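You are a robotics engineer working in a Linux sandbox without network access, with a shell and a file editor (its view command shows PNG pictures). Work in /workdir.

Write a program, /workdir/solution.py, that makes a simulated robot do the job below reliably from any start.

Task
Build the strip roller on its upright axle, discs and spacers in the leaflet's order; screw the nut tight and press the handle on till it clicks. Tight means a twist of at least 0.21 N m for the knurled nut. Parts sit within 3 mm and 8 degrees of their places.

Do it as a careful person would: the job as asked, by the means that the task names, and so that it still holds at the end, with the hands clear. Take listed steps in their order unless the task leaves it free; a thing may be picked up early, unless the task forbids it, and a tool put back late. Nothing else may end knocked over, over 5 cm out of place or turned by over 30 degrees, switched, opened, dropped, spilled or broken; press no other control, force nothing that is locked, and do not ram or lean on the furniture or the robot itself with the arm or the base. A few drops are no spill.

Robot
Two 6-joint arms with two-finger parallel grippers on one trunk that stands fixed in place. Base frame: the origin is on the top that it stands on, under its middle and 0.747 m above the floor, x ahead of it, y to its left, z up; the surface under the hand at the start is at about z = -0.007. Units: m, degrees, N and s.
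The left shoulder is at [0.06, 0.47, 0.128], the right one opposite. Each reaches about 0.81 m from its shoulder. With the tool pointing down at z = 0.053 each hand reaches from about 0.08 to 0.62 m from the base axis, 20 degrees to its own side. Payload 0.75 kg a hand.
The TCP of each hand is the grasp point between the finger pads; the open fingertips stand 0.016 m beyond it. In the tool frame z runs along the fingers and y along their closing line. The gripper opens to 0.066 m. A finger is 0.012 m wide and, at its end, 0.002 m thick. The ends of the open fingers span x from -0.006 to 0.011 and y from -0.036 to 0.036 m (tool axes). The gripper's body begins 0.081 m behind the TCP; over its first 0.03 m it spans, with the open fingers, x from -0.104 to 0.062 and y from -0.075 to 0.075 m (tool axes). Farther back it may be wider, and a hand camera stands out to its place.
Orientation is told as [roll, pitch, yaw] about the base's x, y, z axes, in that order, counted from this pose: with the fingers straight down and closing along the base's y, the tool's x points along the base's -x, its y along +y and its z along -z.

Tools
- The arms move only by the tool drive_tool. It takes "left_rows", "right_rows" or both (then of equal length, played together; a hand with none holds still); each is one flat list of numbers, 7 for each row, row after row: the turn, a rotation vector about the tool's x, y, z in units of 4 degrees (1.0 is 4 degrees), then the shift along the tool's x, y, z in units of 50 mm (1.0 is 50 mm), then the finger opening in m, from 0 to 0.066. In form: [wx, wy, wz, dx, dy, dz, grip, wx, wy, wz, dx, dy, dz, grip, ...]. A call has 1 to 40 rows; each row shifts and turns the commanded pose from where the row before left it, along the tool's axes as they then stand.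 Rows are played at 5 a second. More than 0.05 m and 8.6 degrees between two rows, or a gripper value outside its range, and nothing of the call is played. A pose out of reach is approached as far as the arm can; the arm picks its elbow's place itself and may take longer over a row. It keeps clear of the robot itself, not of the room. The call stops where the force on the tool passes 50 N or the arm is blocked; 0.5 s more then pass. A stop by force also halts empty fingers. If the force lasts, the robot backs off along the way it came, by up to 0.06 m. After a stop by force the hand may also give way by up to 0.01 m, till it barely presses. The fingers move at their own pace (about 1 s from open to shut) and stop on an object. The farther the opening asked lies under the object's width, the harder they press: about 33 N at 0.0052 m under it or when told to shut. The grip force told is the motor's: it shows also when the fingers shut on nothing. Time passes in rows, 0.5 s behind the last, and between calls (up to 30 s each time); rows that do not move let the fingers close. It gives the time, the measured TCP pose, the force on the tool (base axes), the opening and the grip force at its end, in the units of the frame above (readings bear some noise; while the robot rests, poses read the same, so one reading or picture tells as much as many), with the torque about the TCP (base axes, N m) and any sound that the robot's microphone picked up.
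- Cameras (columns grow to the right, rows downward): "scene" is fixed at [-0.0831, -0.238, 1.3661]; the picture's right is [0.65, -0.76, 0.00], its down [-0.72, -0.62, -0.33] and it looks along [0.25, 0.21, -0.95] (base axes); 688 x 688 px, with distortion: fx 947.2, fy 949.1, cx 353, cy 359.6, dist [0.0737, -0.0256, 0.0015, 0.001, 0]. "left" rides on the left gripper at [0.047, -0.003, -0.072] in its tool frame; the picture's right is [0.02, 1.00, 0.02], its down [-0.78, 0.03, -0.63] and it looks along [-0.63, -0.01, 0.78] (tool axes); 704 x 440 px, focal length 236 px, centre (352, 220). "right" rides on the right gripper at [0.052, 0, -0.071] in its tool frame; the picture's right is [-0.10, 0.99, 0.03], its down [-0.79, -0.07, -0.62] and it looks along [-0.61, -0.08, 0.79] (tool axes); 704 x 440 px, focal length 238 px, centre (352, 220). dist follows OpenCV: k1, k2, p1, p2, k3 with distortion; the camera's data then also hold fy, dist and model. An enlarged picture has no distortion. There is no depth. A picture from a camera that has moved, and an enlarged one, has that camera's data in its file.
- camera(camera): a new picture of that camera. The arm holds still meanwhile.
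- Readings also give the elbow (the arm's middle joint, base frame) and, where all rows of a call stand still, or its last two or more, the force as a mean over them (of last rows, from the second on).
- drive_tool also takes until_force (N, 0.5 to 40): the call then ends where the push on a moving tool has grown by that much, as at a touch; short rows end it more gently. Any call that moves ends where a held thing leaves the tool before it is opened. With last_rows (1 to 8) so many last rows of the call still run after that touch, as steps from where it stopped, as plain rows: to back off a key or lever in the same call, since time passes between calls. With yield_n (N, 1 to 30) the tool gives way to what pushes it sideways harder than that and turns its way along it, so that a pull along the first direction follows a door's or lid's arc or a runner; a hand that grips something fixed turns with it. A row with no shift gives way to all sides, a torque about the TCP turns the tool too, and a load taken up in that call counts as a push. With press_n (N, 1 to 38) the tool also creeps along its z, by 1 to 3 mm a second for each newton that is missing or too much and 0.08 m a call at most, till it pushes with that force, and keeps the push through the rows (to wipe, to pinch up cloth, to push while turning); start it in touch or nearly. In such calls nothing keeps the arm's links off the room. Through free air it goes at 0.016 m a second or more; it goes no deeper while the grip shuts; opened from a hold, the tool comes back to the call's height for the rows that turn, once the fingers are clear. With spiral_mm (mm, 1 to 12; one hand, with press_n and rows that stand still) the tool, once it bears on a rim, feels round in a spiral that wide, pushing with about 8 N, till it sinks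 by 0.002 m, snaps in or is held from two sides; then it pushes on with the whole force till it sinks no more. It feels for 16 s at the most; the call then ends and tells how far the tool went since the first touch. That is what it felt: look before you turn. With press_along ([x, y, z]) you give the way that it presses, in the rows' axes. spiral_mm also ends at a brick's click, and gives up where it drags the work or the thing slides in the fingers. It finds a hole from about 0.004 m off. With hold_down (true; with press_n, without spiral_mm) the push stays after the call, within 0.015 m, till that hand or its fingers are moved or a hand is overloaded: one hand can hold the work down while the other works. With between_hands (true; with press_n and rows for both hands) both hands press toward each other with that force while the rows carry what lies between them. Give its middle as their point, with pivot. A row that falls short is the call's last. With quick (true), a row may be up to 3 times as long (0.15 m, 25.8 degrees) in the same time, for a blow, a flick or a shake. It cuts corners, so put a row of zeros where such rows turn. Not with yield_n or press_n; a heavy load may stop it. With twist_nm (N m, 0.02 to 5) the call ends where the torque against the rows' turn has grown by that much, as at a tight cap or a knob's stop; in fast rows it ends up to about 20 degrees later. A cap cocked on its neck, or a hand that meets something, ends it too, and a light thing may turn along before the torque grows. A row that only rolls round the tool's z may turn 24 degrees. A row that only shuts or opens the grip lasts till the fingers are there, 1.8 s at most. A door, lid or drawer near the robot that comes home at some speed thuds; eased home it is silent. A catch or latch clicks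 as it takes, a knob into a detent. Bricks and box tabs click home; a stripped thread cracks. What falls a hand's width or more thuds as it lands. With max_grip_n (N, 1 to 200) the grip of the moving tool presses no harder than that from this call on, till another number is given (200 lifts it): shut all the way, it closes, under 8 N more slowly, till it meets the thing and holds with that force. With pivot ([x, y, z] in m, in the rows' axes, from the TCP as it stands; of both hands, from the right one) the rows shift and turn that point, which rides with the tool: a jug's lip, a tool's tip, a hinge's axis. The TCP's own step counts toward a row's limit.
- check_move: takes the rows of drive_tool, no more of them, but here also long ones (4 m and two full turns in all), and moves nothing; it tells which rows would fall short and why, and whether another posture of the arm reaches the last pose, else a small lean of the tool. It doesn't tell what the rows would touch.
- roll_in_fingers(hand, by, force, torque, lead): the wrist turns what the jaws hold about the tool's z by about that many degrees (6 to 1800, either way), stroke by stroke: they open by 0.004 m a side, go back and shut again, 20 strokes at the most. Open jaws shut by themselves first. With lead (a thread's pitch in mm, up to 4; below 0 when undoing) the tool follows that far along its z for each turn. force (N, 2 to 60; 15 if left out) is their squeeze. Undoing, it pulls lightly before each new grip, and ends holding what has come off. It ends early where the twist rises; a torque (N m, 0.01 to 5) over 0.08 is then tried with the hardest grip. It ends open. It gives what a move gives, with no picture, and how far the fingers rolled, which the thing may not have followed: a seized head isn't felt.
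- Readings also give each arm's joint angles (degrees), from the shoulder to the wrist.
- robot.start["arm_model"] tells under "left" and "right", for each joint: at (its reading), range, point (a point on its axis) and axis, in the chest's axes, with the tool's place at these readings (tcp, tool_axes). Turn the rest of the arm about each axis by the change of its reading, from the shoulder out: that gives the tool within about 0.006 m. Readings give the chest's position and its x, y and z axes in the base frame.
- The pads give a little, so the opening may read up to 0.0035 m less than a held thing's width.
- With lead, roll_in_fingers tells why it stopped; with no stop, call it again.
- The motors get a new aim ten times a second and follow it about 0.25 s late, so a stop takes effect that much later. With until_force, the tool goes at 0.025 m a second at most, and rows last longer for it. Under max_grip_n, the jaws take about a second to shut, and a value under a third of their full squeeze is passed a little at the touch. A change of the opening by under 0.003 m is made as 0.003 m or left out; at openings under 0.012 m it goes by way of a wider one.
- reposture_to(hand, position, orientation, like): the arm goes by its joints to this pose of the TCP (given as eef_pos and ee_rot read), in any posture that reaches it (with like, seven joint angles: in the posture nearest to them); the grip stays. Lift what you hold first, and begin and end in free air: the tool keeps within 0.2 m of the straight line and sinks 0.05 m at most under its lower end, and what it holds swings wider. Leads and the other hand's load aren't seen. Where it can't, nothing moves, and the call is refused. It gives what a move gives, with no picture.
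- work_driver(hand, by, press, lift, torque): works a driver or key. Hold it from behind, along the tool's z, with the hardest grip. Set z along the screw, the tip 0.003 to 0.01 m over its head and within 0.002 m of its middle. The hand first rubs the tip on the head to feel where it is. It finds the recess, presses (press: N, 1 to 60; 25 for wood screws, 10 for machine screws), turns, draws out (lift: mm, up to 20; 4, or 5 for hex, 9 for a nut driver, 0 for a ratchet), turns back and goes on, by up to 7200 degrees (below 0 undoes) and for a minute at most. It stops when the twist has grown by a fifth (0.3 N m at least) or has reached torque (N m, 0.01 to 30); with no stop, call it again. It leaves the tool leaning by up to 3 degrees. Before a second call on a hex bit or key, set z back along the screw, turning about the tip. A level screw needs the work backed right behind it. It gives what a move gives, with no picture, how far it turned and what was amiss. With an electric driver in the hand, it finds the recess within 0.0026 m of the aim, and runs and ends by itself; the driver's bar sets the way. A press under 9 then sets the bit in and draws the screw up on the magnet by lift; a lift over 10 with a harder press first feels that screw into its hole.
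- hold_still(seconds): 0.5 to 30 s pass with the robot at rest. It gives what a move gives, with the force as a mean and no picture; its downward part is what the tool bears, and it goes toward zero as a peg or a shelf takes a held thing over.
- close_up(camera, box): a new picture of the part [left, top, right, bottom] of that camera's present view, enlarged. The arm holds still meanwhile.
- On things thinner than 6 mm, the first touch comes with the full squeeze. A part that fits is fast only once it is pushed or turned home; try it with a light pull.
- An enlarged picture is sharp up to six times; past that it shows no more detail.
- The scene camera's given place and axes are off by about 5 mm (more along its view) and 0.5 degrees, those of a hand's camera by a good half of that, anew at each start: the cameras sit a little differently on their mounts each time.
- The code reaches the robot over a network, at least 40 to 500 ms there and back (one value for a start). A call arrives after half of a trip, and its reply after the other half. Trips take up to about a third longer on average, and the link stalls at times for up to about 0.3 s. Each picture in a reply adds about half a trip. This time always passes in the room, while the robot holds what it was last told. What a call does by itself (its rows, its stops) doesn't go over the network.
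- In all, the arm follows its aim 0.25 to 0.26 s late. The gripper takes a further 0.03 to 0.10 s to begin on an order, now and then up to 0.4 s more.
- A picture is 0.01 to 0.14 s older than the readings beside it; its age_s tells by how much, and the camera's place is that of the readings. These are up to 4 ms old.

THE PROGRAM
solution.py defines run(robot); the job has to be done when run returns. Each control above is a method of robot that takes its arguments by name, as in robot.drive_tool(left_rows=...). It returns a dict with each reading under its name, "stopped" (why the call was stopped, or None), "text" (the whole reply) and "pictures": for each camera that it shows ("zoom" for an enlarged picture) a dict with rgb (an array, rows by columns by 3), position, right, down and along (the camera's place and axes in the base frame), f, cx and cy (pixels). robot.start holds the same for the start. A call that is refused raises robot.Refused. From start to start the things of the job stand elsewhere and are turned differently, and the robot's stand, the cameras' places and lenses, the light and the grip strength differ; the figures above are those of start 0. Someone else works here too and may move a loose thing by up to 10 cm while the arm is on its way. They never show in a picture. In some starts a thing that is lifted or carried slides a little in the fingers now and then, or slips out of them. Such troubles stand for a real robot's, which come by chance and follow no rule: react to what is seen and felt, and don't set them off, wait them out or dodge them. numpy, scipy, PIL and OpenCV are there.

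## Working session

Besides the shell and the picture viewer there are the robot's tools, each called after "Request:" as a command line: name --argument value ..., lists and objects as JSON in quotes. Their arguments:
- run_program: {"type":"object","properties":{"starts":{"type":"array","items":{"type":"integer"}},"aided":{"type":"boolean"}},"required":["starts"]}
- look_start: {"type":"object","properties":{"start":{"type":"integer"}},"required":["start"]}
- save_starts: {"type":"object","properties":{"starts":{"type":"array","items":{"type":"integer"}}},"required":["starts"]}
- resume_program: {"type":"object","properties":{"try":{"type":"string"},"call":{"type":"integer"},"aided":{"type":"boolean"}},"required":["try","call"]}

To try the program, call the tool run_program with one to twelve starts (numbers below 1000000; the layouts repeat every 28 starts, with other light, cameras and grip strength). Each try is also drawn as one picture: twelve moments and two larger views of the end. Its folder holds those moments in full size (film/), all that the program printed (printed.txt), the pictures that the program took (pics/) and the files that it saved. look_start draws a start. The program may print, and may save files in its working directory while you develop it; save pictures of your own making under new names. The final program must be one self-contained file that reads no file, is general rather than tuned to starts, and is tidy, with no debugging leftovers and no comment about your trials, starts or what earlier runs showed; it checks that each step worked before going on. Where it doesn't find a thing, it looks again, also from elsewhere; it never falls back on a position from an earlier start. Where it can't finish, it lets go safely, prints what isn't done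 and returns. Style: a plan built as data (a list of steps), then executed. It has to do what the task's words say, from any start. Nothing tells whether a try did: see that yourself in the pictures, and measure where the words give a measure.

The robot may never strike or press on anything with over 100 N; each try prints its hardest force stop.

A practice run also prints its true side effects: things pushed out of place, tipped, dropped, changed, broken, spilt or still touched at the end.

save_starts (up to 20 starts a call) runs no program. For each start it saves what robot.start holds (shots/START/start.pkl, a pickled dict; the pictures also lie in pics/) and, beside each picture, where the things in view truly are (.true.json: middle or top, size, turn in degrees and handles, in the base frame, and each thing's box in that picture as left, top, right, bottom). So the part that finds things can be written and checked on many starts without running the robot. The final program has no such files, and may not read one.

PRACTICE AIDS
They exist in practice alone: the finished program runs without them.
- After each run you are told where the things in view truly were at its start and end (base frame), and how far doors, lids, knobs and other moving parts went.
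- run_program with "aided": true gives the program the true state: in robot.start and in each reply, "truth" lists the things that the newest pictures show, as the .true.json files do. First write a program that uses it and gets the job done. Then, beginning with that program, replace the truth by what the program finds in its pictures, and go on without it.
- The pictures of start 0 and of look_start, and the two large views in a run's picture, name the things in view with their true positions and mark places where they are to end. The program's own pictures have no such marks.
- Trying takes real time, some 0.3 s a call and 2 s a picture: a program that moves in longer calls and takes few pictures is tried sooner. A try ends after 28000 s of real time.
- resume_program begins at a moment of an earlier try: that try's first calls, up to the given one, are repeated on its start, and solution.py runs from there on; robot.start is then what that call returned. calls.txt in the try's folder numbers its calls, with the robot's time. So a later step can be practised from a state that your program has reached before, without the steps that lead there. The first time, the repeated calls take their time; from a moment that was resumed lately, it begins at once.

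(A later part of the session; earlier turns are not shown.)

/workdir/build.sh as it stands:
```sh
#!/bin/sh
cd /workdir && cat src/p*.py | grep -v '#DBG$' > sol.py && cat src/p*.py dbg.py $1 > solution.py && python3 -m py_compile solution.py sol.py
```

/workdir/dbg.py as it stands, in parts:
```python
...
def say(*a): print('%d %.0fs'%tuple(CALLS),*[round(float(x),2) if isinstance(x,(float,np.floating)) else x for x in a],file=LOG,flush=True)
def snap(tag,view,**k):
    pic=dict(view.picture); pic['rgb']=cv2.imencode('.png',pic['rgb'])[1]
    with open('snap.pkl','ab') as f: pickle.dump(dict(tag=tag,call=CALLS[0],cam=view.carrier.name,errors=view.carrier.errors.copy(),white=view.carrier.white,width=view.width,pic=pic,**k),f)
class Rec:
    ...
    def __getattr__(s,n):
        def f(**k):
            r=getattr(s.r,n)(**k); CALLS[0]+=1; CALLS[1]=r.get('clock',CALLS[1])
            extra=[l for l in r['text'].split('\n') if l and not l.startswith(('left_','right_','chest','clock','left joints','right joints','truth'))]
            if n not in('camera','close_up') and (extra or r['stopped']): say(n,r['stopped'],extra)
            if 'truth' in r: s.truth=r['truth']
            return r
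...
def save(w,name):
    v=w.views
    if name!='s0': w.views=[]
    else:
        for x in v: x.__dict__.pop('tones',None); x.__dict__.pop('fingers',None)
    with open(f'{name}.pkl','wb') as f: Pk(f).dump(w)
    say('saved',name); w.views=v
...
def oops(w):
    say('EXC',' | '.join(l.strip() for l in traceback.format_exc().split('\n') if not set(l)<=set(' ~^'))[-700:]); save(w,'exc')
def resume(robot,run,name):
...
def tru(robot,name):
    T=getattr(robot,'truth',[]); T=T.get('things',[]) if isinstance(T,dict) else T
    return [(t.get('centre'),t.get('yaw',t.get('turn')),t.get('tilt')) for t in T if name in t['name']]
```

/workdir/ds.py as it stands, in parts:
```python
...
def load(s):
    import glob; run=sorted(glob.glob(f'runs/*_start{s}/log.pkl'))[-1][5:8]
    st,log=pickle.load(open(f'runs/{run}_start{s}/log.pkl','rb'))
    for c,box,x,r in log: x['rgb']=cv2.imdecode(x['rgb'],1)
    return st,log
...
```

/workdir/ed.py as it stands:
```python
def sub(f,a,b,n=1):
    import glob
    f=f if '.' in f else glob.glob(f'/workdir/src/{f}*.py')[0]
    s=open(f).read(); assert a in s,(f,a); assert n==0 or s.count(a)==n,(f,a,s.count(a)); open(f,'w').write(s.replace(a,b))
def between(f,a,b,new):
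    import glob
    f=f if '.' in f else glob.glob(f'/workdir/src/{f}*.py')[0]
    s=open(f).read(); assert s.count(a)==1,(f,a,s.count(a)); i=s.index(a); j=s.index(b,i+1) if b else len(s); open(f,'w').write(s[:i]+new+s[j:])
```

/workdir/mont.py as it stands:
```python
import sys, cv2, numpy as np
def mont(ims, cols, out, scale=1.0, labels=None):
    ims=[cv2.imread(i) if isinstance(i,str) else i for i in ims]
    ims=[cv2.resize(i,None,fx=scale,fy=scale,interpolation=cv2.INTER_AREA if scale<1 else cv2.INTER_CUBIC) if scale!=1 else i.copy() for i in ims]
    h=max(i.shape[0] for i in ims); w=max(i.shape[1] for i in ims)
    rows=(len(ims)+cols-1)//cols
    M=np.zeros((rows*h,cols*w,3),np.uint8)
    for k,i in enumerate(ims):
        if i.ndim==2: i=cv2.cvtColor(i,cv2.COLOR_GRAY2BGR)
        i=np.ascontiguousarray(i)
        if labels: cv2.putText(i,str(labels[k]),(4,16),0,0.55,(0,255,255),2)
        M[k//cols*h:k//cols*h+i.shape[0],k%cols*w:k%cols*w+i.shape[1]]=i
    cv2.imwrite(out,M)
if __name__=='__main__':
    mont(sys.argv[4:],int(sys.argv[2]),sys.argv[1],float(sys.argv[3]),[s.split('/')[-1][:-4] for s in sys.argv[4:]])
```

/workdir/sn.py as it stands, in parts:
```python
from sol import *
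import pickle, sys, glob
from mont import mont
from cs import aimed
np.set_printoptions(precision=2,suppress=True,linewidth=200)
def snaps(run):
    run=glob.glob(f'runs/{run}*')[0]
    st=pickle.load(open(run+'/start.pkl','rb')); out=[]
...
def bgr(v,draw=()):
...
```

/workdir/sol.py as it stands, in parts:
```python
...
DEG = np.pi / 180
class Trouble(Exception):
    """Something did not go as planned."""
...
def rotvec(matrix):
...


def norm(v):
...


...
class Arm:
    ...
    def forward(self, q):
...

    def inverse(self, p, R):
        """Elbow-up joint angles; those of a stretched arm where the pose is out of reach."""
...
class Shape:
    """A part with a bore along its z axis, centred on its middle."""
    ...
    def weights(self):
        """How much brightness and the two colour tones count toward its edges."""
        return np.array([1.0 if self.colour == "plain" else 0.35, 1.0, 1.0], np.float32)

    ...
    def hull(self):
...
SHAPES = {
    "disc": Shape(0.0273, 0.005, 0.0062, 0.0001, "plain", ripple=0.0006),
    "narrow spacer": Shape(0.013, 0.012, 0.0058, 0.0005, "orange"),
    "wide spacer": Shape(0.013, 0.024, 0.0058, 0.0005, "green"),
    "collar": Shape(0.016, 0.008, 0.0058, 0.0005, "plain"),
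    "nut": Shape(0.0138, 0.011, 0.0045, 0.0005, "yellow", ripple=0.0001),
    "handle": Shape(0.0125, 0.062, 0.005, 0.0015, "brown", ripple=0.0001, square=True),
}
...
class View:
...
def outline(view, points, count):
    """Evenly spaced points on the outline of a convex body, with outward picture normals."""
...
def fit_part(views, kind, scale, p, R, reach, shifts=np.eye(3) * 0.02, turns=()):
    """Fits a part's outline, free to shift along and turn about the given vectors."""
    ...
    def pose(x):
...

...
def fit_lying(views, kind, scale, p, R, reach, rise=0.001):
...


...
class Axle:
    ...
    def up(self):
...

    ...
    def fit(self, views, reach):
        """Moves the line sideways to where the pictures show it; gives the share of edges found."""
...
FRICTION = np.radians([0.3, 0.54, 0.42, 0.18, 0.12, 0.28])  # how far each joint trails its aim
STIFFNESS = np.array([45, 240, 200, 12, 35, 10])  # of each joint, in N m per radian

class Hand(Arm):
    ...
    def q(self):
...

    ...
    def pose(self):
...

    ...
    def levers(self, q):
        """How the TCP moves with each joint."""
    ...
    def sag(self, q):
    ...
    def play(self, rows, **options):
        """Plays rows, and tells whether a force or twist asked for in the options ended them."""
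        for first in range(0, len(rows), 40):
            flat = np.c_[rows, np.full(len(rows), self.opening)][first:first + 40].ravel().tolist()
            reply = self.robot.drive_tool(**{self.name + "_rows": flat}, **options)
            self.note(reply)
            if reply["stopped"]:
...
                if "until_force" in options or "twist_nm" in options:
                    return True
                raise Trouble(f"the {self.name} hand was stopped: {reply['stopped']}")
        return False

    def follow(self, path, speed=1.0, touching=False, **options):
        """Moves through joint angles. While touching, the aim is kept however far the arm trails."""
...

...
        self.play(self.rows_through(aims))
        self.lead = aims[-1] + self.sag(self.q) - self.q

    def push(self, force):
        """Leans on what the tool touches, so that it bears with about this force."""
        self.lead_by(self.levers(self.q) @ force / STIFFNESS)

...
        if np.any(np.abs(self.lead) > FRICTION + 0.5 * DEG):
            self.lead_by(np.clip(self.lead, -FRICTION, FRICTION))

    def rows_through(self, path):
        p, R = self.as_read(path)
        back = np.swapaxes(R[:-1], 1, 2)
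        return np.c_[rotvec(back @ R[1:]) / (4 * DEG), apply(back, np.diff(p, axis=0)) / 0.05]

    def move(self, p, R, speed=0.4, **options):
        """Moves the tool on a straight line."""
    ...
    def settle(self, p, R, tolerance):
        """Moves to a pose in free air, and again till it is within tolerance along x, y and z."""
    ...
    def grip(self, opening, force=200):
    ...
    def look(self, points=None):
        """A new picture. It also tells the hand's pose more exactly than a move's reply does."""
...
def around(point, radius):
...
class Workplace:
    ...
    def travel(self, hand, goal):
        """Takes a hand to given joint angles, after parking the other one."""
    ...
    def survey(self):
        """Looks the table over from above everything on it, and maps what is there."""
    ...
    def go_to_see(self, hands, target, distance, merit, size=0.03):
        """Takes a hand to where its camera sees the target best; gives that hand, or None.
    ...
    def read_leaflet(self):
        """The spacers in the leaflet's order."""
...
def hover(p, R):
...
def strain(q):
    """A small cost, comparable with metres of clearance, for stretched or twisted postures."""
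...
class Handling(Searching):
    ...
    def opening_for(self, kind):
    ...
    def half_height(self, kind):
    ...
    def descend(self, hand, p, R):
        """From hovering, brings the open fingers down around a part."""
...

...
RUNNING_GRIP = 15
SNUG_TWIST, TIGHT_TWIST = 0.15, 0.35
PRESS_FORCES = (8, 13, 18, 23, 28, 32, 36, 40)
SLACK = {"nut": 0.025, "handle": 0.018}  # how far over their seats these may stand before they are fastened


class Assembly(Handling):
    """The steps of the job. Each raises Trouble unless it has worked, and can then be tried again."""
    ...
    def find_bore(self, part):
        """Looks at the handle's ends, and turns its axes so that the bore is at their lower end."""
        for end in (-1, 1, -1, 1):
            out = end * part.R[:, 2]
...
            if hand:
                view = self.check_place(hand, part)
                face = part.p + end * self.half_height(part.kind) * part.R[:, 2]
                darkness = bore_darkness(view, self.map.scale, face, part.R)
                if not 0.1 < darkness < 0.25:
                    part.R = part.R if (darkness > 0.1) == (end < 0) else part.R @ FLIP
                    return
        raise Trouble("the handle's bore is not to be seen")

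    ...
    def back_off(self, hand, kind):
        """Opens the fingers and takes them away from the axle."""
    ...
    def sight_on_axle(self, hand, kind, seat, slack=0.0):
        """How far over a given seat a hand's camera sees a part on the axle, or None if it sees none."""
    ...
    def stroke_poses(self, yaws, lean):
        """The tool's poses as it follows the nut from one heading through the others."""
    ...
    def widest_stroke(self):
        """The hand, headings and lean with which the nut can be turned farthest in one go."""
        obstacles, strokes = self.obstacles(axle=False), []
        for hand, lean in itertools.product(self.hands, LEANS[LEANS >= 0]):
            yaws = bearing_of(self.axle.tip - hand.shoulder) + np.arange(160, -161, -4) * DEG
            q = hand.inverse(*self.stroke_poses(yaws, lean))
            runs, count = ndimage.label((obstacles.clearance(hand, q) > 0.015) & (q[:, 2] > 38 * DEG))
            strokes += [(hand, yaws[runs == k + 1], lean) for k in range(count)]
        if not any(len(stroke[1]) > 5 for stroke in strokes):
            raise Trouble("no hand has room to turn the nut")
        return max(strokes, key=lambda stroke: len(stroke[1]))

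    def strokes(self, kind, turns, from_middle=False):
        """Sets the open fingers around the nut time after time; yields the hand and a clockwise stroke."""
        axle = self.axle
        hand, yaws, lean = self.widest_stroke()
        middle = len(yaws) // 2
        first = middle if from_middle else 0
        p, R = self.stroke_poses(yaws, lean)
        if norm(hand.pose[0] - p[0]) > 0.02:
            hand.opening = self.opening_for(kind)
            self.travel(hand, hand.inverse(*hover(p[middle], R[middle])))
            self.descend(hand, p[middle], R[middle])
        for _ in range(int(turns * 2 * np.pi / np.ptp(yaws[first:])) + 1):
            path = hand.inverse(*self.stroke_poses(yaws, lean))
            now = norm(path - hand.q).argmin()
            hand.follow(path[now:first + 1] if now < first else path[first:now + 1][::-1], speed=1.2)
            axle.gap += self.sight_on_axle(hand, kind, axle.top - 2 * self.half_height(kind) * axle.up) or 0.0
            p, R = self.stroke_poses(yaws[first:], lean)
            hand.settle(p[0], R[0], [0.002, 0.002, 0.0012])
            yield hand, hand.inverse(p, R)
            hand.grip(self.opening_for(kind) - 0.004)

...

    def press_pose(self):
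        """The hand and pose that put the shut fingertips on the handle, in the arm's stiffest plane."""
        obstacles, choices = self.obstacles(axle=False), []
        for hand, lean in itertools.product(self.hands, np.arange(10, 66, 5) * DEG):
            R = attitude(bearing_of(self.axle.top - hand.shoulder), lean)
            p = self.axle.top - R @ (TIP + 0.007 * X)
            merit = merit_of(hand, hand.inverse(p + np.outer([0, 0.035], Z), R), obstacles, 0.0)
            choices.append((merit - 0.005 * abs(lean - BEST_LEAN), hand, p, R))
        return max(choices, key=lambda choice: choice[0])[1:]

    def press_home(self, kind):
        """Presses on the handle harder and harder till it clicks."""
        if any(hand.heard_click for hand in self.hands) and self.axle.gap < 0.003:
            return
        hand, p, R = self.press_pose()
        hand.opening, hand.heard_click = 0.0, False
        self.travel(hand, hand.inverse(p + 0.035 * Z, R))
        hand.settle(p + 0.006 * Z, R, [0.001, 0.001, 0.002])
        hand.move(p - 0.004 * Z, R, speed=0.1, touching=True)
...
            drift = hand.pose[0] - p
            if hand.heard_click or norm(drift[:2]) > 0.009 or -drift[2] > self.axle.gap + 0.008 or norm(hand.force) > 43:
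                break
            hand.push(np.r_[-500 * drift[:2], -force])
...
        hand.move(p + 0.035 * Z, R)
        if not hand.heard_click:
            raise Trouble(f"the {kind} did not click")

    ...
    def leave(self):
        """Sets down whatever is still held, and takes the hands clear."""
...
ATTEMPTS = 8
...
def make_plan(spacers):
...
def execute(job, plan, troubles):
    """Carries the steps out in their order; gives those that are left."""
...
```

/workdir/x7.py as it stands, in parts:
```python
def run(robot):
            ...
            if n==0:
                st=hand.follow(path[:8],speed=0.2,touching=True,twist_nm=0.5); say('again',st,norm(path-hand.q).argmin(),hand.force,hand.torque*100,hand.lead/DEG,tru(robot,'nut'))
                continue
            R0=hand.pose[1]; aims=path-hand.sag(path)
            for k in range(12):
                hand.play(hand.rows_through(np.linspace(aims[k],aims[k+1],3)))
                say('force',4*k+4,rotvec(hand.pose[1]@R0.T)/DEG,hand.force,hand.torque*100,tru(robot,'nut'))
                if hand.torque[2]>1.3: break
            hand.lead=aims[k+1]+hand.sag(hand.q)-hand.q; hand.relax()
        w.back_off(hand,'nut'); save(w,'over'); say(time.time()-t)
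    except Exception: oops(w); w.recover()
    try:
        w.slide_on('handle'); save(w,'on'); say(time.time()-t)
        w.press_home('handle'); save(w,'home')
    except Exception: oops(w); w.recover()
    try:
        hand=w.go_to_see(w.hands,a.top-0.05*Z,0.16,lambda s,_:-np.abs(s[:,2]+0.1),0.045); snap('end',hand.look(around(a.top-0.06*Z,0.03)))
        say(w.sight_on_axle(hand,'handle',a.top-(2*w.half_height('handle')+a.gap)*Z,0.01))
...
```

```bash
cd /workdir && export OMP_NUM_THREADS=1 OPENBLAS_NUM_THREADS=1 && python3 - <<'E'
from ed import *
sub('p2','Shape(0.0125, 0.062, 0.005, 0.0015, "brown", ripple=0.0001','Shape(0.012, 0.0627, 0.005, 0.0018, "brown", ripple=0.0002')
sub('p2','else 0.35, 1.0, 1.0]','else 0.25, 1.0, 1.0]')
sub('p5','[45, 240, 200, 12, 35, 10]','[200, 195, 210, 85, 85, 20]')
sub('p5','''                self.lead = -self.levers(self.q) @ self.force / STIFFNESS * [1, 1, 1, 0, 0, 0]
''','''                # A stop at a touch keeps the aim on its line; any other makes the measured pose the aim.
                self.lead = self.sag(self.q) * ("until_force" not in options)
''')
between('p5','    def lead_by(','    def rows_through','''    def lead_by(self, lead):
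        """Eases the aim over to a given distance from where the joints stand."""
        count = int(np.abs(lead - self.lead).sum() / (3 * DEG)) + 2
        aims = self.q - self.sag(self.q) + np.linspace(self.lead, lead, count)
        self.play(self.rows_through(aims))
        self.lead = aims[-1] + self.sag(self.q) - self.q

    def push(self, p, R, force):
        """Leans on what the tool touches at this pose, with about this force."""
        self.lead_by(self.inverse(p, R) - self.q + self.levers(self.q) @ force / STIFFNESS)

    def relax(self):
        if np.any(np.abs(self.lead[:3]) > FRICTION[:3] + 0.2 * DEG):
            self.lead_by(np.zeros(6))

''')
between('p8','THREAD_PITCH =','SLACK =','''THREAD_PITCH = 0.0012
RUNNING_GRIP = 16
SNUG_TWIST = 0.13
TIGHT_TWISTS = (0.33, 0.33, 0.33, 0.3, 0.28, 0.26, 0.24, 0.23)  # less is asked where the pads slip first
PRESS_FORCES = (8, 14, 20, 25, 30, 34, 38, 41)
''')
sub('p8','(q[:, 2] > 38 * DEG)','(q[:, 2] > 45 * DEG)')
between('p8','    def strokes(self','    def press_pose','''    def strokes(self, kind, from_middle=False):
        """Sets the open fingers around the nut time after time; yields the hand and a clockwise stroke."""
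        axle = self.axle
        hand, yaws, lean = self.widest_stroke()
        say('strokes', hand.name, yaws[[0, -1]] / DEG, lean / DEG)  #DBG
        p, R = self.stroke_poses(yaws, lean)
        hand.opening, middle = self.opening_for(kind), len(yaws) // 2
        self.travel(hand, hand.inverse(*hover(p[middle], R[middle])))
        self.descend(hand, p[middle], R[middle])
        yaws = yaws[middle:middle + 6] if from_middle else yaws
        while True:
            path = hand.inverse(*self.stroke_poses(yaws, lean))
            hand.follow(path[norm(path - hand.q).argmin()::-1], speed=1.3)
            axle.gap += self.sight_on_axle(hand, kind, axle.top - 2 * self.half_height(kind) * axle.up) or 0.0
            p, R = self.stroke_poses(yaws, lean)
            hand.settle(p[0], R[0], [0.002, 0.002, 0.0015])
            yield hand, hand.inverse(p, R)
            hand.grip(self.opening_for(kind))

    def screw_down(self, kind):
        """Runs the nut down its thread with a light grip, till it is snug or sinks no more."""
        gaps = []
        for hand, path in self.strokes(kind):
            gaps += [self.axle.gap] * len(path)
            a_turn = int(2 * np.pi / STROKE_STEP)
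            if len(gaps) > a_turn + len(path) and gaps[-1] > gaps[-a_turn - len(path)] - THREAD_PITCH / 3:
                break
            hand.grip(0.0, RUNNING_GRIP)
            if hand.follow(path, speed=1.3, touching=True, twist_nm=SNUG_TWIST):
                break
            say('stroke', self.axle.gap * 1e3, hand.width * 1e3, (hand.pose[0] - hand.forward(path[-1])[0]) * 1e3, hand.force, hand.torque * 100, tru(self.robot, 'nut'))  #DBG
        self.back_off(hand, kind)
        if self.axle.gap > 0.003:
            raise Trouble(f"the {kind} has not run down its thread")

    def tighten(self, kind):
        """Turns the nut slowly with a firm grip, in short strokes, till it holds against the twist."""
        for twist, (hand, path) in zip(TIGHT_TWISTS, self.strokes(kind, from_middle=True)):
            hand.grip(0.0)
            tight = hand.follow(path, speed=0.25, touching=True, twist_nm=twist)
            say('tight', tight, twist, hand.width * 1e3, norm(path - hand.q).argmin(), hand.force, hand.torque * 100, tru(self.robot, 'nut'))  #DBG
            if tight:
                break
        self.back_off(hand, kind)
        if not tight:
            raise Trouble(f"the {kind} does not get tight")

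''')
sub('p8','np.arange(160, -161, -4) * DEG','np.arange(160 * DEG, -161 * DEG, -STROKE_STEP)')
sub('p8','RUNNING_GRIP = 16','STROKE_STEP = 4 * DEG\nRUNNING_GRIP = 16')
between('p8','        for force in PRESS_FORCES:','        hand.relax()\n        hand.move(p + 0.035','''        extra = np.zeros(3)
        for force in PRESS_FORCES:
            drift = hand.pose[0] - p
            if hand.heard_click or norm(drift[:2]) > 0.009 or -drift[2] > self.axle.gap + 0.008 or norm(hand.force) > 44:
                break
            hand.push(p + drift[2] * Z, R, extra - force * Z)
            extra += 0.4 * np.clip(hand.force - force * Z, -6, 6)
            say('push', force, (hand.pose[0] - p) * 1e3, rotvec(hand.pose[1] @ R.T) / DEG, hand.force, hand.lead / DEG)  #DBG
''')
sub('dbg.py',"'right joints','truth'","'right joints','truth','stops so far'")
sub('dbg.py',"say(n,r['stopped'],extra)","say(n,extra)")
sub('dbg.py',"[-700:]); save(w,'exc')","[-(250 if 'Trouble' in traceback.format_exc()[-300:] else 700):]); save(w,'exc')")
E
cat > t25.py <<'E'
from sn import *
sets=pickle.load(open('cache/handles.pkl','rb'))
for V,s,table,p,R in sets:
    p,R,_=fit_lying(V,'handle',s,p,R,0.006,0.003)
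    print([round(float(fit_part([v],'handle',s,p,R,0.004,np.diag([0.003,0.003,0.0002]),[0.1*Z])[2]),2) for v in V])
S=[d for r in('013_start35','014_start35') for d in snaps(r) if d['tag'] in('place','load') and d['kind']!='disc']
print([(d['kind'][0]+d['tag'][0],round(float(fit_part([d['v']],d['kind'],d['scale'],d['p'],d['R'],0.004,np.diag([0.003,0.003,0.001]))[2]),2)) for d in S[::2]])
E
python3 t25.py
cat > x9.py <<'E'

def run(robot):
    robot=Rec(robot); w=Assembly(robot); t=time.time(); T=(Trouble,robot.Refused)
    try:
        w.survey(); plan=make_plan(w.read_leaflet()); say('parts',len(w.map.parts),time.time()-t); save(w,'s0')
        a=w.axle; V=[]
        for s in (1,-1):
            h=w.go_to_see([w.active] if V else w.hands,a.tip-0.04*Z,0.15,lambda sight,_:s*sight[:,1]+sight[:,0]); V+=[h.look(around(a.tip-0.03*Z,0.04)),h.look()]
        say('axle',a.fit(V,0.005),a.tip*1e3,a.up[:2]/DEG)
        a.stack=[s.kind for s in plan[:16]]
        global ATTEMPTS; ATTEMPTS=2
        say(execute(w,plan[-2:],T))
        h=w.go_to_see(w.hands,a.top-0.03*Z,0.16,lambda s,_:-np.abs(s[:,2]+0.1),0.045); snap('end',h.look(around(a.top-0.06*Z,0.03)))
        say(w.sight_on_axle(h,'handle',a.top-(2*w.half_height('handle')+a.gap+0.01)*Z,0.03))
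        w.leave()
    except Exception: oops(w)
    say(time.time()-t)
E
./build.sh x7.py; python3 dry.py 014_start35 nut | cut -c1-130 | grep -v "place\|load\|seat\|force\|grip"; ./build.sh x9.py
```

```text
[0.7, 0.64]
[0.6, 0.78, 0.65, 0.64]
[0.77, 0.89, 0.58, 0.61]
[0.84, 0.55]
[('cp', 0.76), ('cl', 0.96), ('cl', 0.94), ('wp', 1.0), ('wl', 1.0), ('wl', 1.0), ('np', 1.0), ('nl', 0.98), ('nl', 1.0), ('np', 1.0), ('nl', 0.99), ('nl', 0.99), ('wp', 1.0), ('wl', 1.0), ('wl', 1.0), ('np', 0.99), ('nl', 0.99), ('nl', 1.0), ('np', 0.98), ('nl', 0.99), ('nl', 0.98), ('cp', 0.78), ('cl', 0.79), ('cl', 0.9), ('np', 1.0), ('nl', 0.99), ('nl', 1.0), ('nl', 1.0), ('nl', 0.97), ('nl', 0.99)]
3 6s True
3 6s strokes left [  25.9 -134.1] 45.0
11 31s stroke 0.0 30.0 [0. 0. 0.] [-1.1 -0.8  0.2] [ 1. -1.  3.] []
15 46s stroke 0.0 30.0 [0. 0. 0.] [-1.1 -0.8  0.2] [ 1. -1.  3.] []
19 61s stroke 0.0 30.0 [0. 0. 0.] [-1.1 -0.8  0.2] [ 1. -1.  3.] []
23 72s 0.1
23 72s strokes left [  25.9 -134.1] 45.0
30 90s drive_tool []
30 90s tight True 0.33 30.0 5 [-1.1 -0.8  0.2] [ 1. -1.  3.] []
33 94s 0.16
33 94s EXC Traceback (most recent call last): | File "solution.py", line 2138, in run | for n,(hand,path) in enumerate(w.strokes('
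35 104s bore -1 0.5
35 104s pick handle [ 346.2 -225.1    6.6] right 60.22 -35.0 19.18
39 115s   at [0. 0. 0.] [-0.7 -0.6  0.3]
44 130s   axle True [0. 0. 0.] [372.2  38.7 232.7] [ 0.  -0.1]
47 135s   lower [0. 0. 0.] [-0.7 -0.6  0.3] [-0.  0.  0.  0.  0. -0.]
48 137s   lower -11.4 [0. 0. 0.] [-0.7 -0.6  0.3] [-0.  0.  0.  0.  0. -0.]
50 140s 0.39
54 153s press left [-54.1  11.2  71.5  -0.   62.3  -0. ] [ 0. -0. -4.] [-1.1 -0.8  0.2]
55 154s push 8 [ -0.4   0.5 -22.9] [ 2.2  1.6 -0. ] [-1.1 -0.8  0.2] [-0.  0.  0.  0.  0.  0.]
56 156s EXC Traceback (most recent call last): | File "solution.py", line 2154, in run | w.press_home('handle'); save(w,'home') | 
59 164s 0.0
60 170s 0.5
```

```bash
cd /workdir && export OMP_NUM_THREADS=1 OPENBLAS_NUM_THREADS=1 && python3 t25.py; python3 - <<'E'
from sn import *
sets=pickle.load(open('cache/handles.pkl','rb')); ims=[];L=[]
for V,s,table,p,R in sets[1:]:
    p,R,_=fit_lying(V,'handle',s,p,R,0.006,0.003)
    for v in V[-2:]:
        s_=max(s,0.929)
        p1,R1,sup=fit_part([v],'handle',s_,p,R,0.004,np.diag([0.003,0.003,0.003]),[0.1*Z]); ims.append(bgr(v,[outline(v,s_*SHAPES['handle'].hull@R1.T+p1,70)[0]])); L.append('%.2f dz %.1f'%(sup,(p1-p)[2]*1e3))
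mont(ims,3,'v/a.png',0.72,L)
E
```

```text
[0.85, 0.98]
[0.98, 0.99, 0.99, 0.88]
[0.96, 1.0, 0.92, 0.96]
[0.79, 0.87]
[('cp', 0.76), ('cl', 0.96), ('cl', 0.94), ('wp', 1.0), ('wl', 1.0), ('wl', 0.99), ('np', 1.0), ('nl', 0.99), ('nl', 1.0), ('np', 1.0), ('nl', 0.99), ('nl', 1.0), ('wp', 1.0), ('wl', 1.0), ('wl', 1.0), ('np', 0.99), ('nl', 0.99), ('nl', 1.0), ('np', 0.98), ('nl', 0.99), ('nl', 0.98), ('cp', 0.78), ('cl', 0.79), ('cl', 0.9), ('np', 1.0), ('nl', 0.99), ('nl', 1.0), ('nl', 1.0), ('nl', 0.95), ('nl', 0.97)]
```

View /workdir/v/a.png

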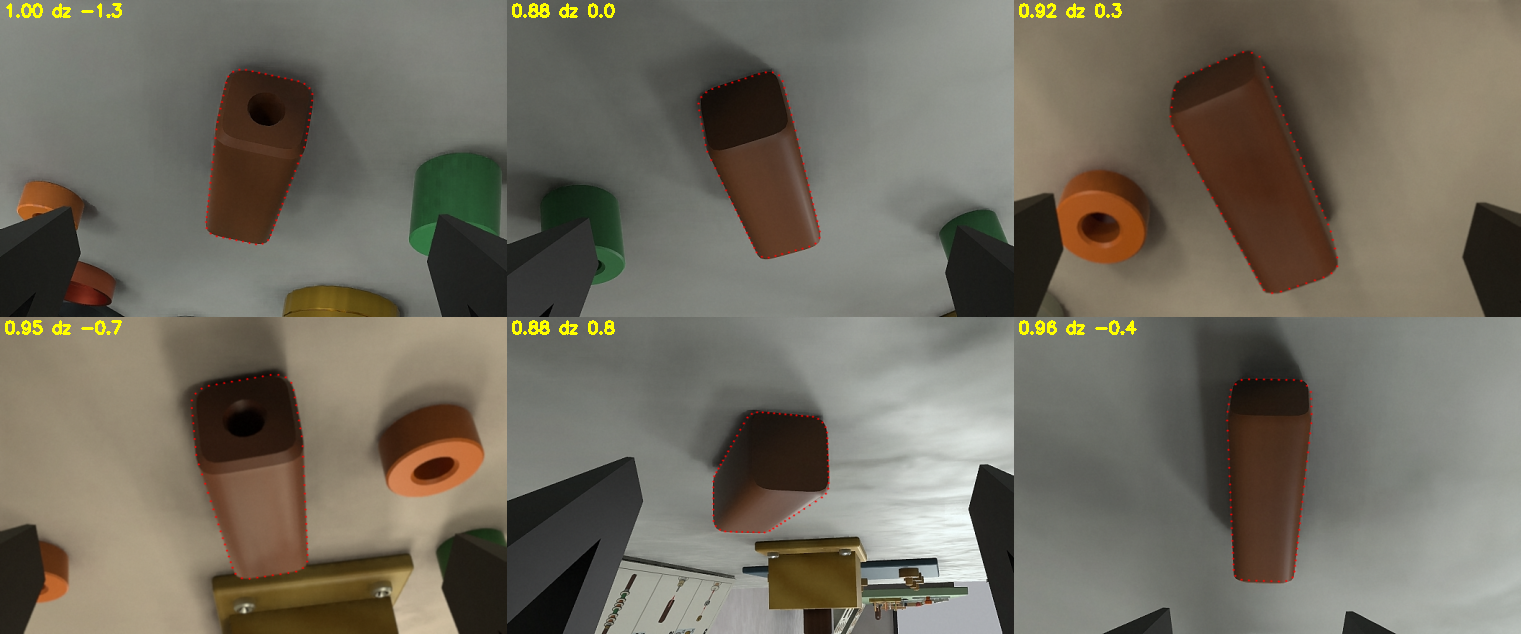

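```bash
cd /workdir && python3 - <<'E'
from ed import *
sub('p8','''            hand = self.go_to_see(self.hands, part.p + self.half_height(part.kind) * out, 0.14,
                                  lambda sight, q: np.where(sight @ out < -0.45, -sight @ out - 30 * strain(q), -np.inf))
''','''            hand = self.go_to_see(self.hands, part.p + self.half_height(part.kind) * out, 0.14,
                                  lambda sight, _: np.where(sight @ out < -0.45, -sight @ (out + Z), -np.inf))
''')
E
./build.sh x9.py
```

```text
(no output)
```

Request:
run_program --starts '[33,35,52,31,28,32]' --aided true

```text
start 33: the program ran to its end; ended at 318 s after 138 calls; force stops 0; side effects: none; picture: runs/018_start33/film.png
truly, at the start (base frame, m): end collar middle [0.354, -0.325, -0.002], turned -87.0 degrees; fluted disc middle [0.253, 0.133, 0.014], turned 120.0 degrees; wide spacer middle [0.404, -0.112, 0.006], turned 77.0 degrees; fluted disc middle [0.239, 0.207, 0.014], turned -93.0 degrees; narrow spacer middle [0.059, -0.201, 0.0], turned 132.0 degrees; fluted disc middle [0.222, 0.279, 0.014], turned 108.0 degrees; narrow spacer middle [0.178, -0.018, 0.0], turned 143.0 degrees; fluted disc middle [0.329, 0.148, 0.014], turned 104.0 degrees; wide spacer middle [0.449, -0.108, 0.006], turned -119.0 degrees; fluted disc middle [0.313, 0.223, 0.014], turned -62.0 degrees; narrow spacer middle [0.429, -0.02, 0.0], turned -150.0 degrees; fluted disc middle [0.299, 0.294, 0.014], turned -49.0 degrees; narrow spacer middle [0.527, -0.246, 0.0], turned -9.0 degrees; fluted disc middle [0.405, 0.166, 0.014], turned -79.0 degrees; end collar middle [0.48, -0.013, -0.002], turned 34.0 degrees; knurled nut middle [0.262, -0.186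, -0.001], turned -140.0 degrees
truly, at the end (base frame, m): end collar middle [0.354, -0.325, -0.002], turned -87.0 degrees; fluted disc middle [0.253, 0.133, 0.014], turned 120.0 degrees; wide spacer middle [0.404, -0.112, 0.006], turned 77.0 degrees; fluted disc middle [0.239, 0.207, 0.014], turned -93.0 degrees; narrow spacer middle [0.059, -0.201, 0.0], turned 132.0 degrees; fluted disc middle [0.222, 0.279, 0.014], turned 108.0 degrees; narrow spacer middle [0.178, -0.018, 0.0], turned 143.0 degrees; fluted disc middle [0.329, 0.148, 0.014], turned 104.0 degrees; wide spacer middle [0.449, -0.108, 0.006], turned -119.0 degrees; fluted disc middle [0.313, 0.223, 0.014], turned -62.0 degrees; narrow spacer middle [0.429, -0.02, 0.0], turned -150.0 degrees; fluted disc middle [0.299, 0.294, 0.014], turned -49.0 degrees; narrow spacer middle [0.527, -0.246, 0.0], turned -9.0 degrees; fluted disc middle [0.405, 0.166, 0.014], turned -79.0 degrees; end collar middle [0.48, -0.013, -0.002], turned 34.0 degrees; knurled nut middle [0.262, -0.186, -0.001], turned -140.0 degrees
slide on handle: the handle's bore is not to be seen
slide on handle: the handle's bore is not to be seen

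start 35: the program ran to its end; ended at 443 s after 195 calls; force stops 0; side effects: sr handle is still touched; picture: runs/018_start35/film.png
truly, at the start (base frame, m): end collar middle [0.15, 0.129, -0.002], turned 24.0 degrees; fluted disc middle [0.3, 0.178, 0.014], turned -94.0 degrees; wide spacer middle [0.396, -0.256, 0.006], turned -82.0 degrees; fluted disc middle [0.297, 0.248, 0.014], turned 115.0 degrees; narrow spacer middle [0.346, 0.12, 0.0], turned -121.0 degrees; fluted disc middle [0.294, 0.32, 0.014], turned 80.0 degrees; narrow spacer middle [0.295, -0.016, 0.0], turned -162.0 degrees; fluted disc middle [0.371, 0.181, 0.014], turned -79.0 degrees; wide spacer middle [0.323, -0.115, 0.006], turned -171.0 degrees; fluted disc middle [0.37, 0.252, 0.014], turned -80.0 degrees; narrow spacer middle [0.177, -0.135, 0.0], turned -30.0 degrees; fluted disc middle [0.367, 0.32, 0.014], turned -71.0 degrees; narrow spacer middle [0.241, -0.251, 0.0], turned -13.0 degrees; fluted disc middle [0.446, 0.184, 0.014], turned 96.0 degrees; end collar middle [0.298, 0.057, -0.002], turned 5.0 degrees; knurled nut middle [0.502, -0.168, 0.0], turned -162.0 degrees
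truly, at the end (base frame, m): end collar middle [0.15, 0.129, -0.002], turned 24.0 degrees; fluted disc middle [0.3, 0.178, 0.014], turned -94.0 degrees; wide spacer middle [0.396, -0.256, 0.006], turned -82.0 degrees; fluted disc middle [0.297, 0.248, 0.014], turned 115.0 degrees; narrow spacer middle [0.346, 0.12, 0.0], turned -121.0 degrees; fluted disc middle [0.294, 0.32, 0.014], turned 80.0 degrees; narrow spacer middle [0.295, -0.016, 0.0], turned -162.0 degrees; fluted disc middle [0.371, 0.181, 0.014], turned -79.0 degrees; wide spacer middle [0.323, -0.115, 0.006], turned -171.0 degrees; fluted disc middle [0.37, 0.252, 0.014], turned -80.0 degrees; narrow spacer middle [0.177, -0.135, 0.0], turned -30.0 degrees; fluted disc middle [0.367, 0.32, 0.014], turned -71.0 degrees; narrow spacer middle [0.241, -0.251, 0.0], turned -13.0 degrees; fluted disc middle [0.446, 0.184, 0.014], turned 96.0 degrees; end collar middle [0.298, 0.057, -0.002], turned 5.0 degrees; knurled nut middle [0.502, -0.168, 0.0], turned -162.0 degrees
slide on handle: the axle's tip is not to be seen
slide on handle: the axle's tip is not to be seen

start 52: the program ran to its end; ended at 469 s after 197 calls; force stops 0; side effects: none; picture: runs/018_start52/film.png
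truly, at the start (base frame, m): end collar middle [0.164, 0.058, -0.002], turned 57.0 degrees; fluted disc middle [0.274, 0.197, 0.015], turned -63.0 degrees; wide spacer middle [0.304, -0.003, 0.007], turned -102.0 degrees; fluted disc middle [0.273, 0.277, 0.015], turned 55.0 degrees; narrow spacer middle [0.184, -0.122, 0.0], turned 103.0 degrees; fluted disc middle [0.274, 0.356, 0.015], turned 70.0 degrees; narrow spacer middle [0.476, -0.032, 0.0], turned -16.0 degrees; fluted disc middle [0.359, 0.198, 0.015], turned -103.0 degrees; wide spacer middle [0.237, -0.021, 0.007], turned 0.0 degrees; fluted disc middle [0.357, 0.278, 0.015], turned -106.0 degrees; narrow spacer middle [0.186, 0.123, 0.0], turned -53.0 degrees; fluted disc middle [0.354, 0.356, 0.015], turned 101.0 degrees; narrow spacer middle [0.343, -0.079, 0.0], turned -159.0 degrees; fluted disc middle [0.439, 0.198, 0.015], turned 103.0 degrees; end collar middle [0.292, -0.111, -0.002], turned 43.0 degrees; knurled nut middle [0.172, 0.173, 0.0], turned 121.0 degrees
truly, at the end (base frame, m): end collar middle [0.164, 0.058, -0.002], turned 57.0 degrees; fluted disc middle [0.274, 0.197, 0.015], turned -63.0 degrees; wide spacer middle [0.304, -0.003, 0.007], turned -102.0 degrees; fluted disc middle [0.273, 0.277, 0.015], turned 55.0 degrees; narrow spacer middle [0.184, -0.122, 0.0], turned 103.0 degrees; fluted disc middle [0.274, 0.356, 0.015], turned 70.0 degrees; narrow spacer middle [0.476, -0.032, 0.0], turned -16.0 degrees; fluted disc middle [0.356, 0.199, 0.015], turned -91.0 degrees; wide spacer middle [0.237, -0.021, 0.007], turned 0.0 degrees; fluted disc middle [0.356, 0.279, 0.015], turned -105.0 degrees; narrow spacer middle [0.186, 0.123, 0.0], turned -53.0 degrees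; fluted disc middle [0.354, 0.356, 0.015], turned 101.0 degrees; narrow spacer middle [0.343, -0.079, 0.0], turned -159.0 degrees; fluted disc middle [0.441, 0.2, 0.015], turned 109.0 degrees; end collar middle [0.292, -0.111, -0.002], turned 43.0 degrees; knurled nut middle [0.172, 0.173, 0.0], turned 121.0 degrees
slide on handle: the axle's tip is not to be seen
slide on handle: the axle's tip is not to be seen

start 31: the program ran to its end; ended at 498 s after 243 calls; force stops 0; side effects: none; picture: runs/018_start31/film.png
truly, at the start (base frame, m): end collar middle [0.391, -0.166, 0.001], turned 108.0 degrees; fluted disc middle [0.266, 0.212, 0.017], turned 110.0 degrees; wide spacer middle [0.237, -0.022, 0.009], turned -35.0 degrees; fluted disc middle [0.276, 0.282, 0.017], turned 75.0 degrees; narrow spacer middle [0.23, -0.203, 0.003], turned -76.0 degrees; fluted disc middle [0.285, 0.352, 0.017], turned -77.0 degrees; narrow spacer middle [0.33, -0.085, 0.003], turned -79.0 degrees; fluted disc middle [0.34, 0.205, 0.017], turned 74.0 degrees; wide spacer middle [0.411, -0.006, 0.009], turned -177.0 degrees; fluted disc middle [0.346, 0.273, 0.017], turned -87.0 degrees; narrow spacer middle [0.215, -0.288, 0.003], turned -141.0 degrees; fluted disc middle [0.357, 0.344, 0.017], turned 83.0 degrees; narrow spacer middle [0.222, 0.1, 0.003], turned 130.0 degrees; fluted disc middle [0.412, 0.195, 0.017], turned -82.0 degrees; end collar middle [0.335, -0.247, 0.001], turned 78.0 degrees; knurled nut middle [0.455, -0.068, 0.003], turned 178.0 degrees
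truly, at the end (base frame, m): end collar middle [0.391, -0.166, 0.001], turned 108.0 degrees; fluted disc middle [0.266, 0.212, 0.017], turned 110.0 degrees; wide spacer middle [0.237, -0.022, 0.009], turned -35.0 degrees; fluted disc middle [0.276, 0.282, 0.017], turned 75.0 degrees; narrow spacer middle [0.23, -0.203, 0.003], turned -76.0 degrees; fluted disc middle [0.285, 0.352, 0.017], turned -77.0 degrees; narrow spacer middle [0.33, -0.085, 0.003], turned -79.0 degrees; fluted disc middle [0.34, 0.205, 0.017], turned 74.0 degrees; wide spacer middle [0.411, -0.006, 0.009], turned -177.0 degrees; fluted disc middle [0.346, 0.273, 0.017], turned -87.0 degrees; narrow spacer middle [0.215, -0.288, 0.003], turned -141.0 degrees; fluted disc middle [0.357, 0.344, 0.017], turned 83.0 degrees; narrow spacer middle [0.222, 0.1, 0.003], turned 130.0 degrees; fluted disc middle [0.412, 0.195, 0.017], turned -82.0 degrees; end collar middle [0.335, -0.247, 0.001], turned 78.0 degrees; knurled nut middle [0.455, -0.068, 0.003], turned 178.0 degrees
press home handle: the handle did not click
press home handle: the handle did not click

start 28: the program ran to its end; ended at 511 s after 213 calls; force stops 0; side effects: none; picture: runs/018_start28/film.png
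truly, at the start (base frame, m): end collar middle [0.306, -0.065, -0.003], turned 25.0 degrees; fluted disc middle [0.249, 0.217, 0.014], turned 71.0 degrees; wide spacer middle [0.467, -0.253, 0.005], turned 122.0 degrees; fluted disc middle [0.263, 0.29, 0.014], turned -88.0 degrees; narrow spacer middle [0.446, 0.097, -0.001], turned 154.0 degrees; fluted disc middle [0.279, 0.368, 0.014], turned -89.0 degrees; narrow spacer middle [0.45, -0.025, -0.001], turned 50.0 degrees; fluted disc middle [0.327, 0.2, 0.014], turned 87.0 degrees; wide spacer middle [0.252, -0.228, 0.005], turned -4.0 degrees; fluted disc middle [0.34, 0.274, 0.014], turned 99.0 degrees; narrow spacer middle [0.216, 0.061, -0.001], turned -140.0 degrees; fluted disc middle [0.355, 0.35, 0.014], turned -86.0 degrees; narrow spacer middle [0.321, -0.25, -0.001], turned -95.0 degrees; fluted disc middle [0.404, 0.185, 0.014], turned 76.0 degrees; end collar middle [0.423, -0.194, -0.003], turned 82.0 degrees; knurled nut middle [0.128, -0.086, -0.002], turned 156.0 degrees
truly, at the end (base frame, m): end collar middle [0.306, -0.065, -0.003], turned 25.0 degrees; fluted disc middle [0.249, 0.217, 0.014], turned 71.0 degrees; wide spacer middle [0.467, -0.253, 0.005], turned 122.0 degrees; fluted disc middle [0.263, 0.29, 0.014], turned -88.0 degrees; narrow spacer middle [0.446, 0.097, -0.001], turned 154.0 degrees; fluted disc middle [0.279, 0.368, 0.014], turned -89.0 degrees; narrow spacer middle [0.45, -0.025, -0.001], turned 50.0 degrees; fluted disc middle [0.327, 0.2, 0.014], turned 87.0 degrees; wide spacer middle [0.252, -0.228, 0.005], turned -4.0 degrees; fluted disc middle [0.34, 0.274, 0.014], turned 99.0 degrees; narrow spacer middle [0.216, 0.061, -0.001], turned -140.0 degrees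; fluted disc middle [0.355, 0.35, 0.014], turned -86.0 degrees; narrow spacer middle [0.321, -0.25, -0.001], turned -95.0 degrees; fluted disc middle [0.404, 0.185, 0.014], turned 76.0 degrees; end collar middle [0.423, -0.194, -0.003], turned 82.0 degrees; knurled nut middle [0.128, -0.086, -0.002], turned 156.0 degrees
slide on handle: the axle's tip is not to be seen
slide on handle: the axle's tip is not to be seen

start 32: the program ran to its end; ended at 320 s after 165 calls; force stops 0; side effects: none; picture: runs/018_start32/film.png
truly, at the start (base frame, m): end collar middle [0.455, 0.16, -0.002], turned -134.0 degrees; fluted disc middle [0.214, 0.237, 0.013], turned -91.0 degrees; wide spacer middle [0.402, 0.032, 0.005], turned -156.0 degrees; fluted disc middle [0.216, 0.309, 0.013], turned -114.0 degrees; narrow spacer middle [0.353, -0.016, -0.001], turned -168.0 degrees; fluted disc middle [0.219, 0.379, 0.013], turned -87.0 degrees; narrow spacer middle [0.291, 0.137, -0.001], turned 50.0 degrees; fluted disc middle [0.288, 0.236, 0.013], turned 75.0 degrees; wide spacer middle [0.261, -0.06, 0.005], turned -78.0 degrees; fluted disc middle [0.292, 0.307, 0.013], turned 95.0 degrees; fluted disc middle [0.293, 0.378, 0.013], turned 95.0 degrees; narrow spacer middle [0.383, -0.1, -0.001], turned -124.0 degrees; fluted disc middle [0.362, 0.234, 0.013], turned 108.0 degrees; end collar middle [0.442, -0.219, -0.002], turned -85.0 degrees; knurled nut middle [0.502, -0.139, -0.001], turned -61.0 degrees; roller handle middle [0.229, 0.118, 0.005], turned -132.0 degrees
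truly, at the end (base frame, m): end collar middle [0.455, 0.16, -0.002], turned -134.0 degrees; fluted disc middle [0.214, 0.237, 0.013], turned -91.0 degrees; wide spacer middle [0.402, 0.032, 0.005], turned -156.0 degrees; fluted disc middle [0.216, 0.309, 0.013], turned -114.0 degrees; narrow spacer middle [0.353, -0.016, -0.001], turned -168.0 degrees; fluted disc middle [0.219, 0.379, 0.013], turned -87.0 degrees; narrow spacer middle [0.291, 0.137, -0.001], turned 50.0 degrees; fluted disc middle [0.288, 0.236, 0.013], turned 75.0 degrees; wide spacer middle [0.261, -0.06, 0.005], turned -78.0 degrees; fluted disc middle [0.292, 0.307, 0.013], turned 95.0 degrees; narrow spacer middle [0.127, -0.174, -0.001], turned 145.0 degrees; fluted disc middle [0.293, 0.378, 0.013], turned 95.0 degrees; narrow spacer middle [0.383, -0.1, -0.001], turned -124.0 degrees; fluted disc middle [0.362, 0.234, 0.013], turned 108.0 degrees; end collar middle [0.442, -0.219, -0.002], turned -85.0 degrees; knurled nut middle [0.502, -0.139, -0.001], turned -61.0 degrees
slide on handle: the axle's tip is not to be seen
slide on handle: the axle's tip is not to be seen
```

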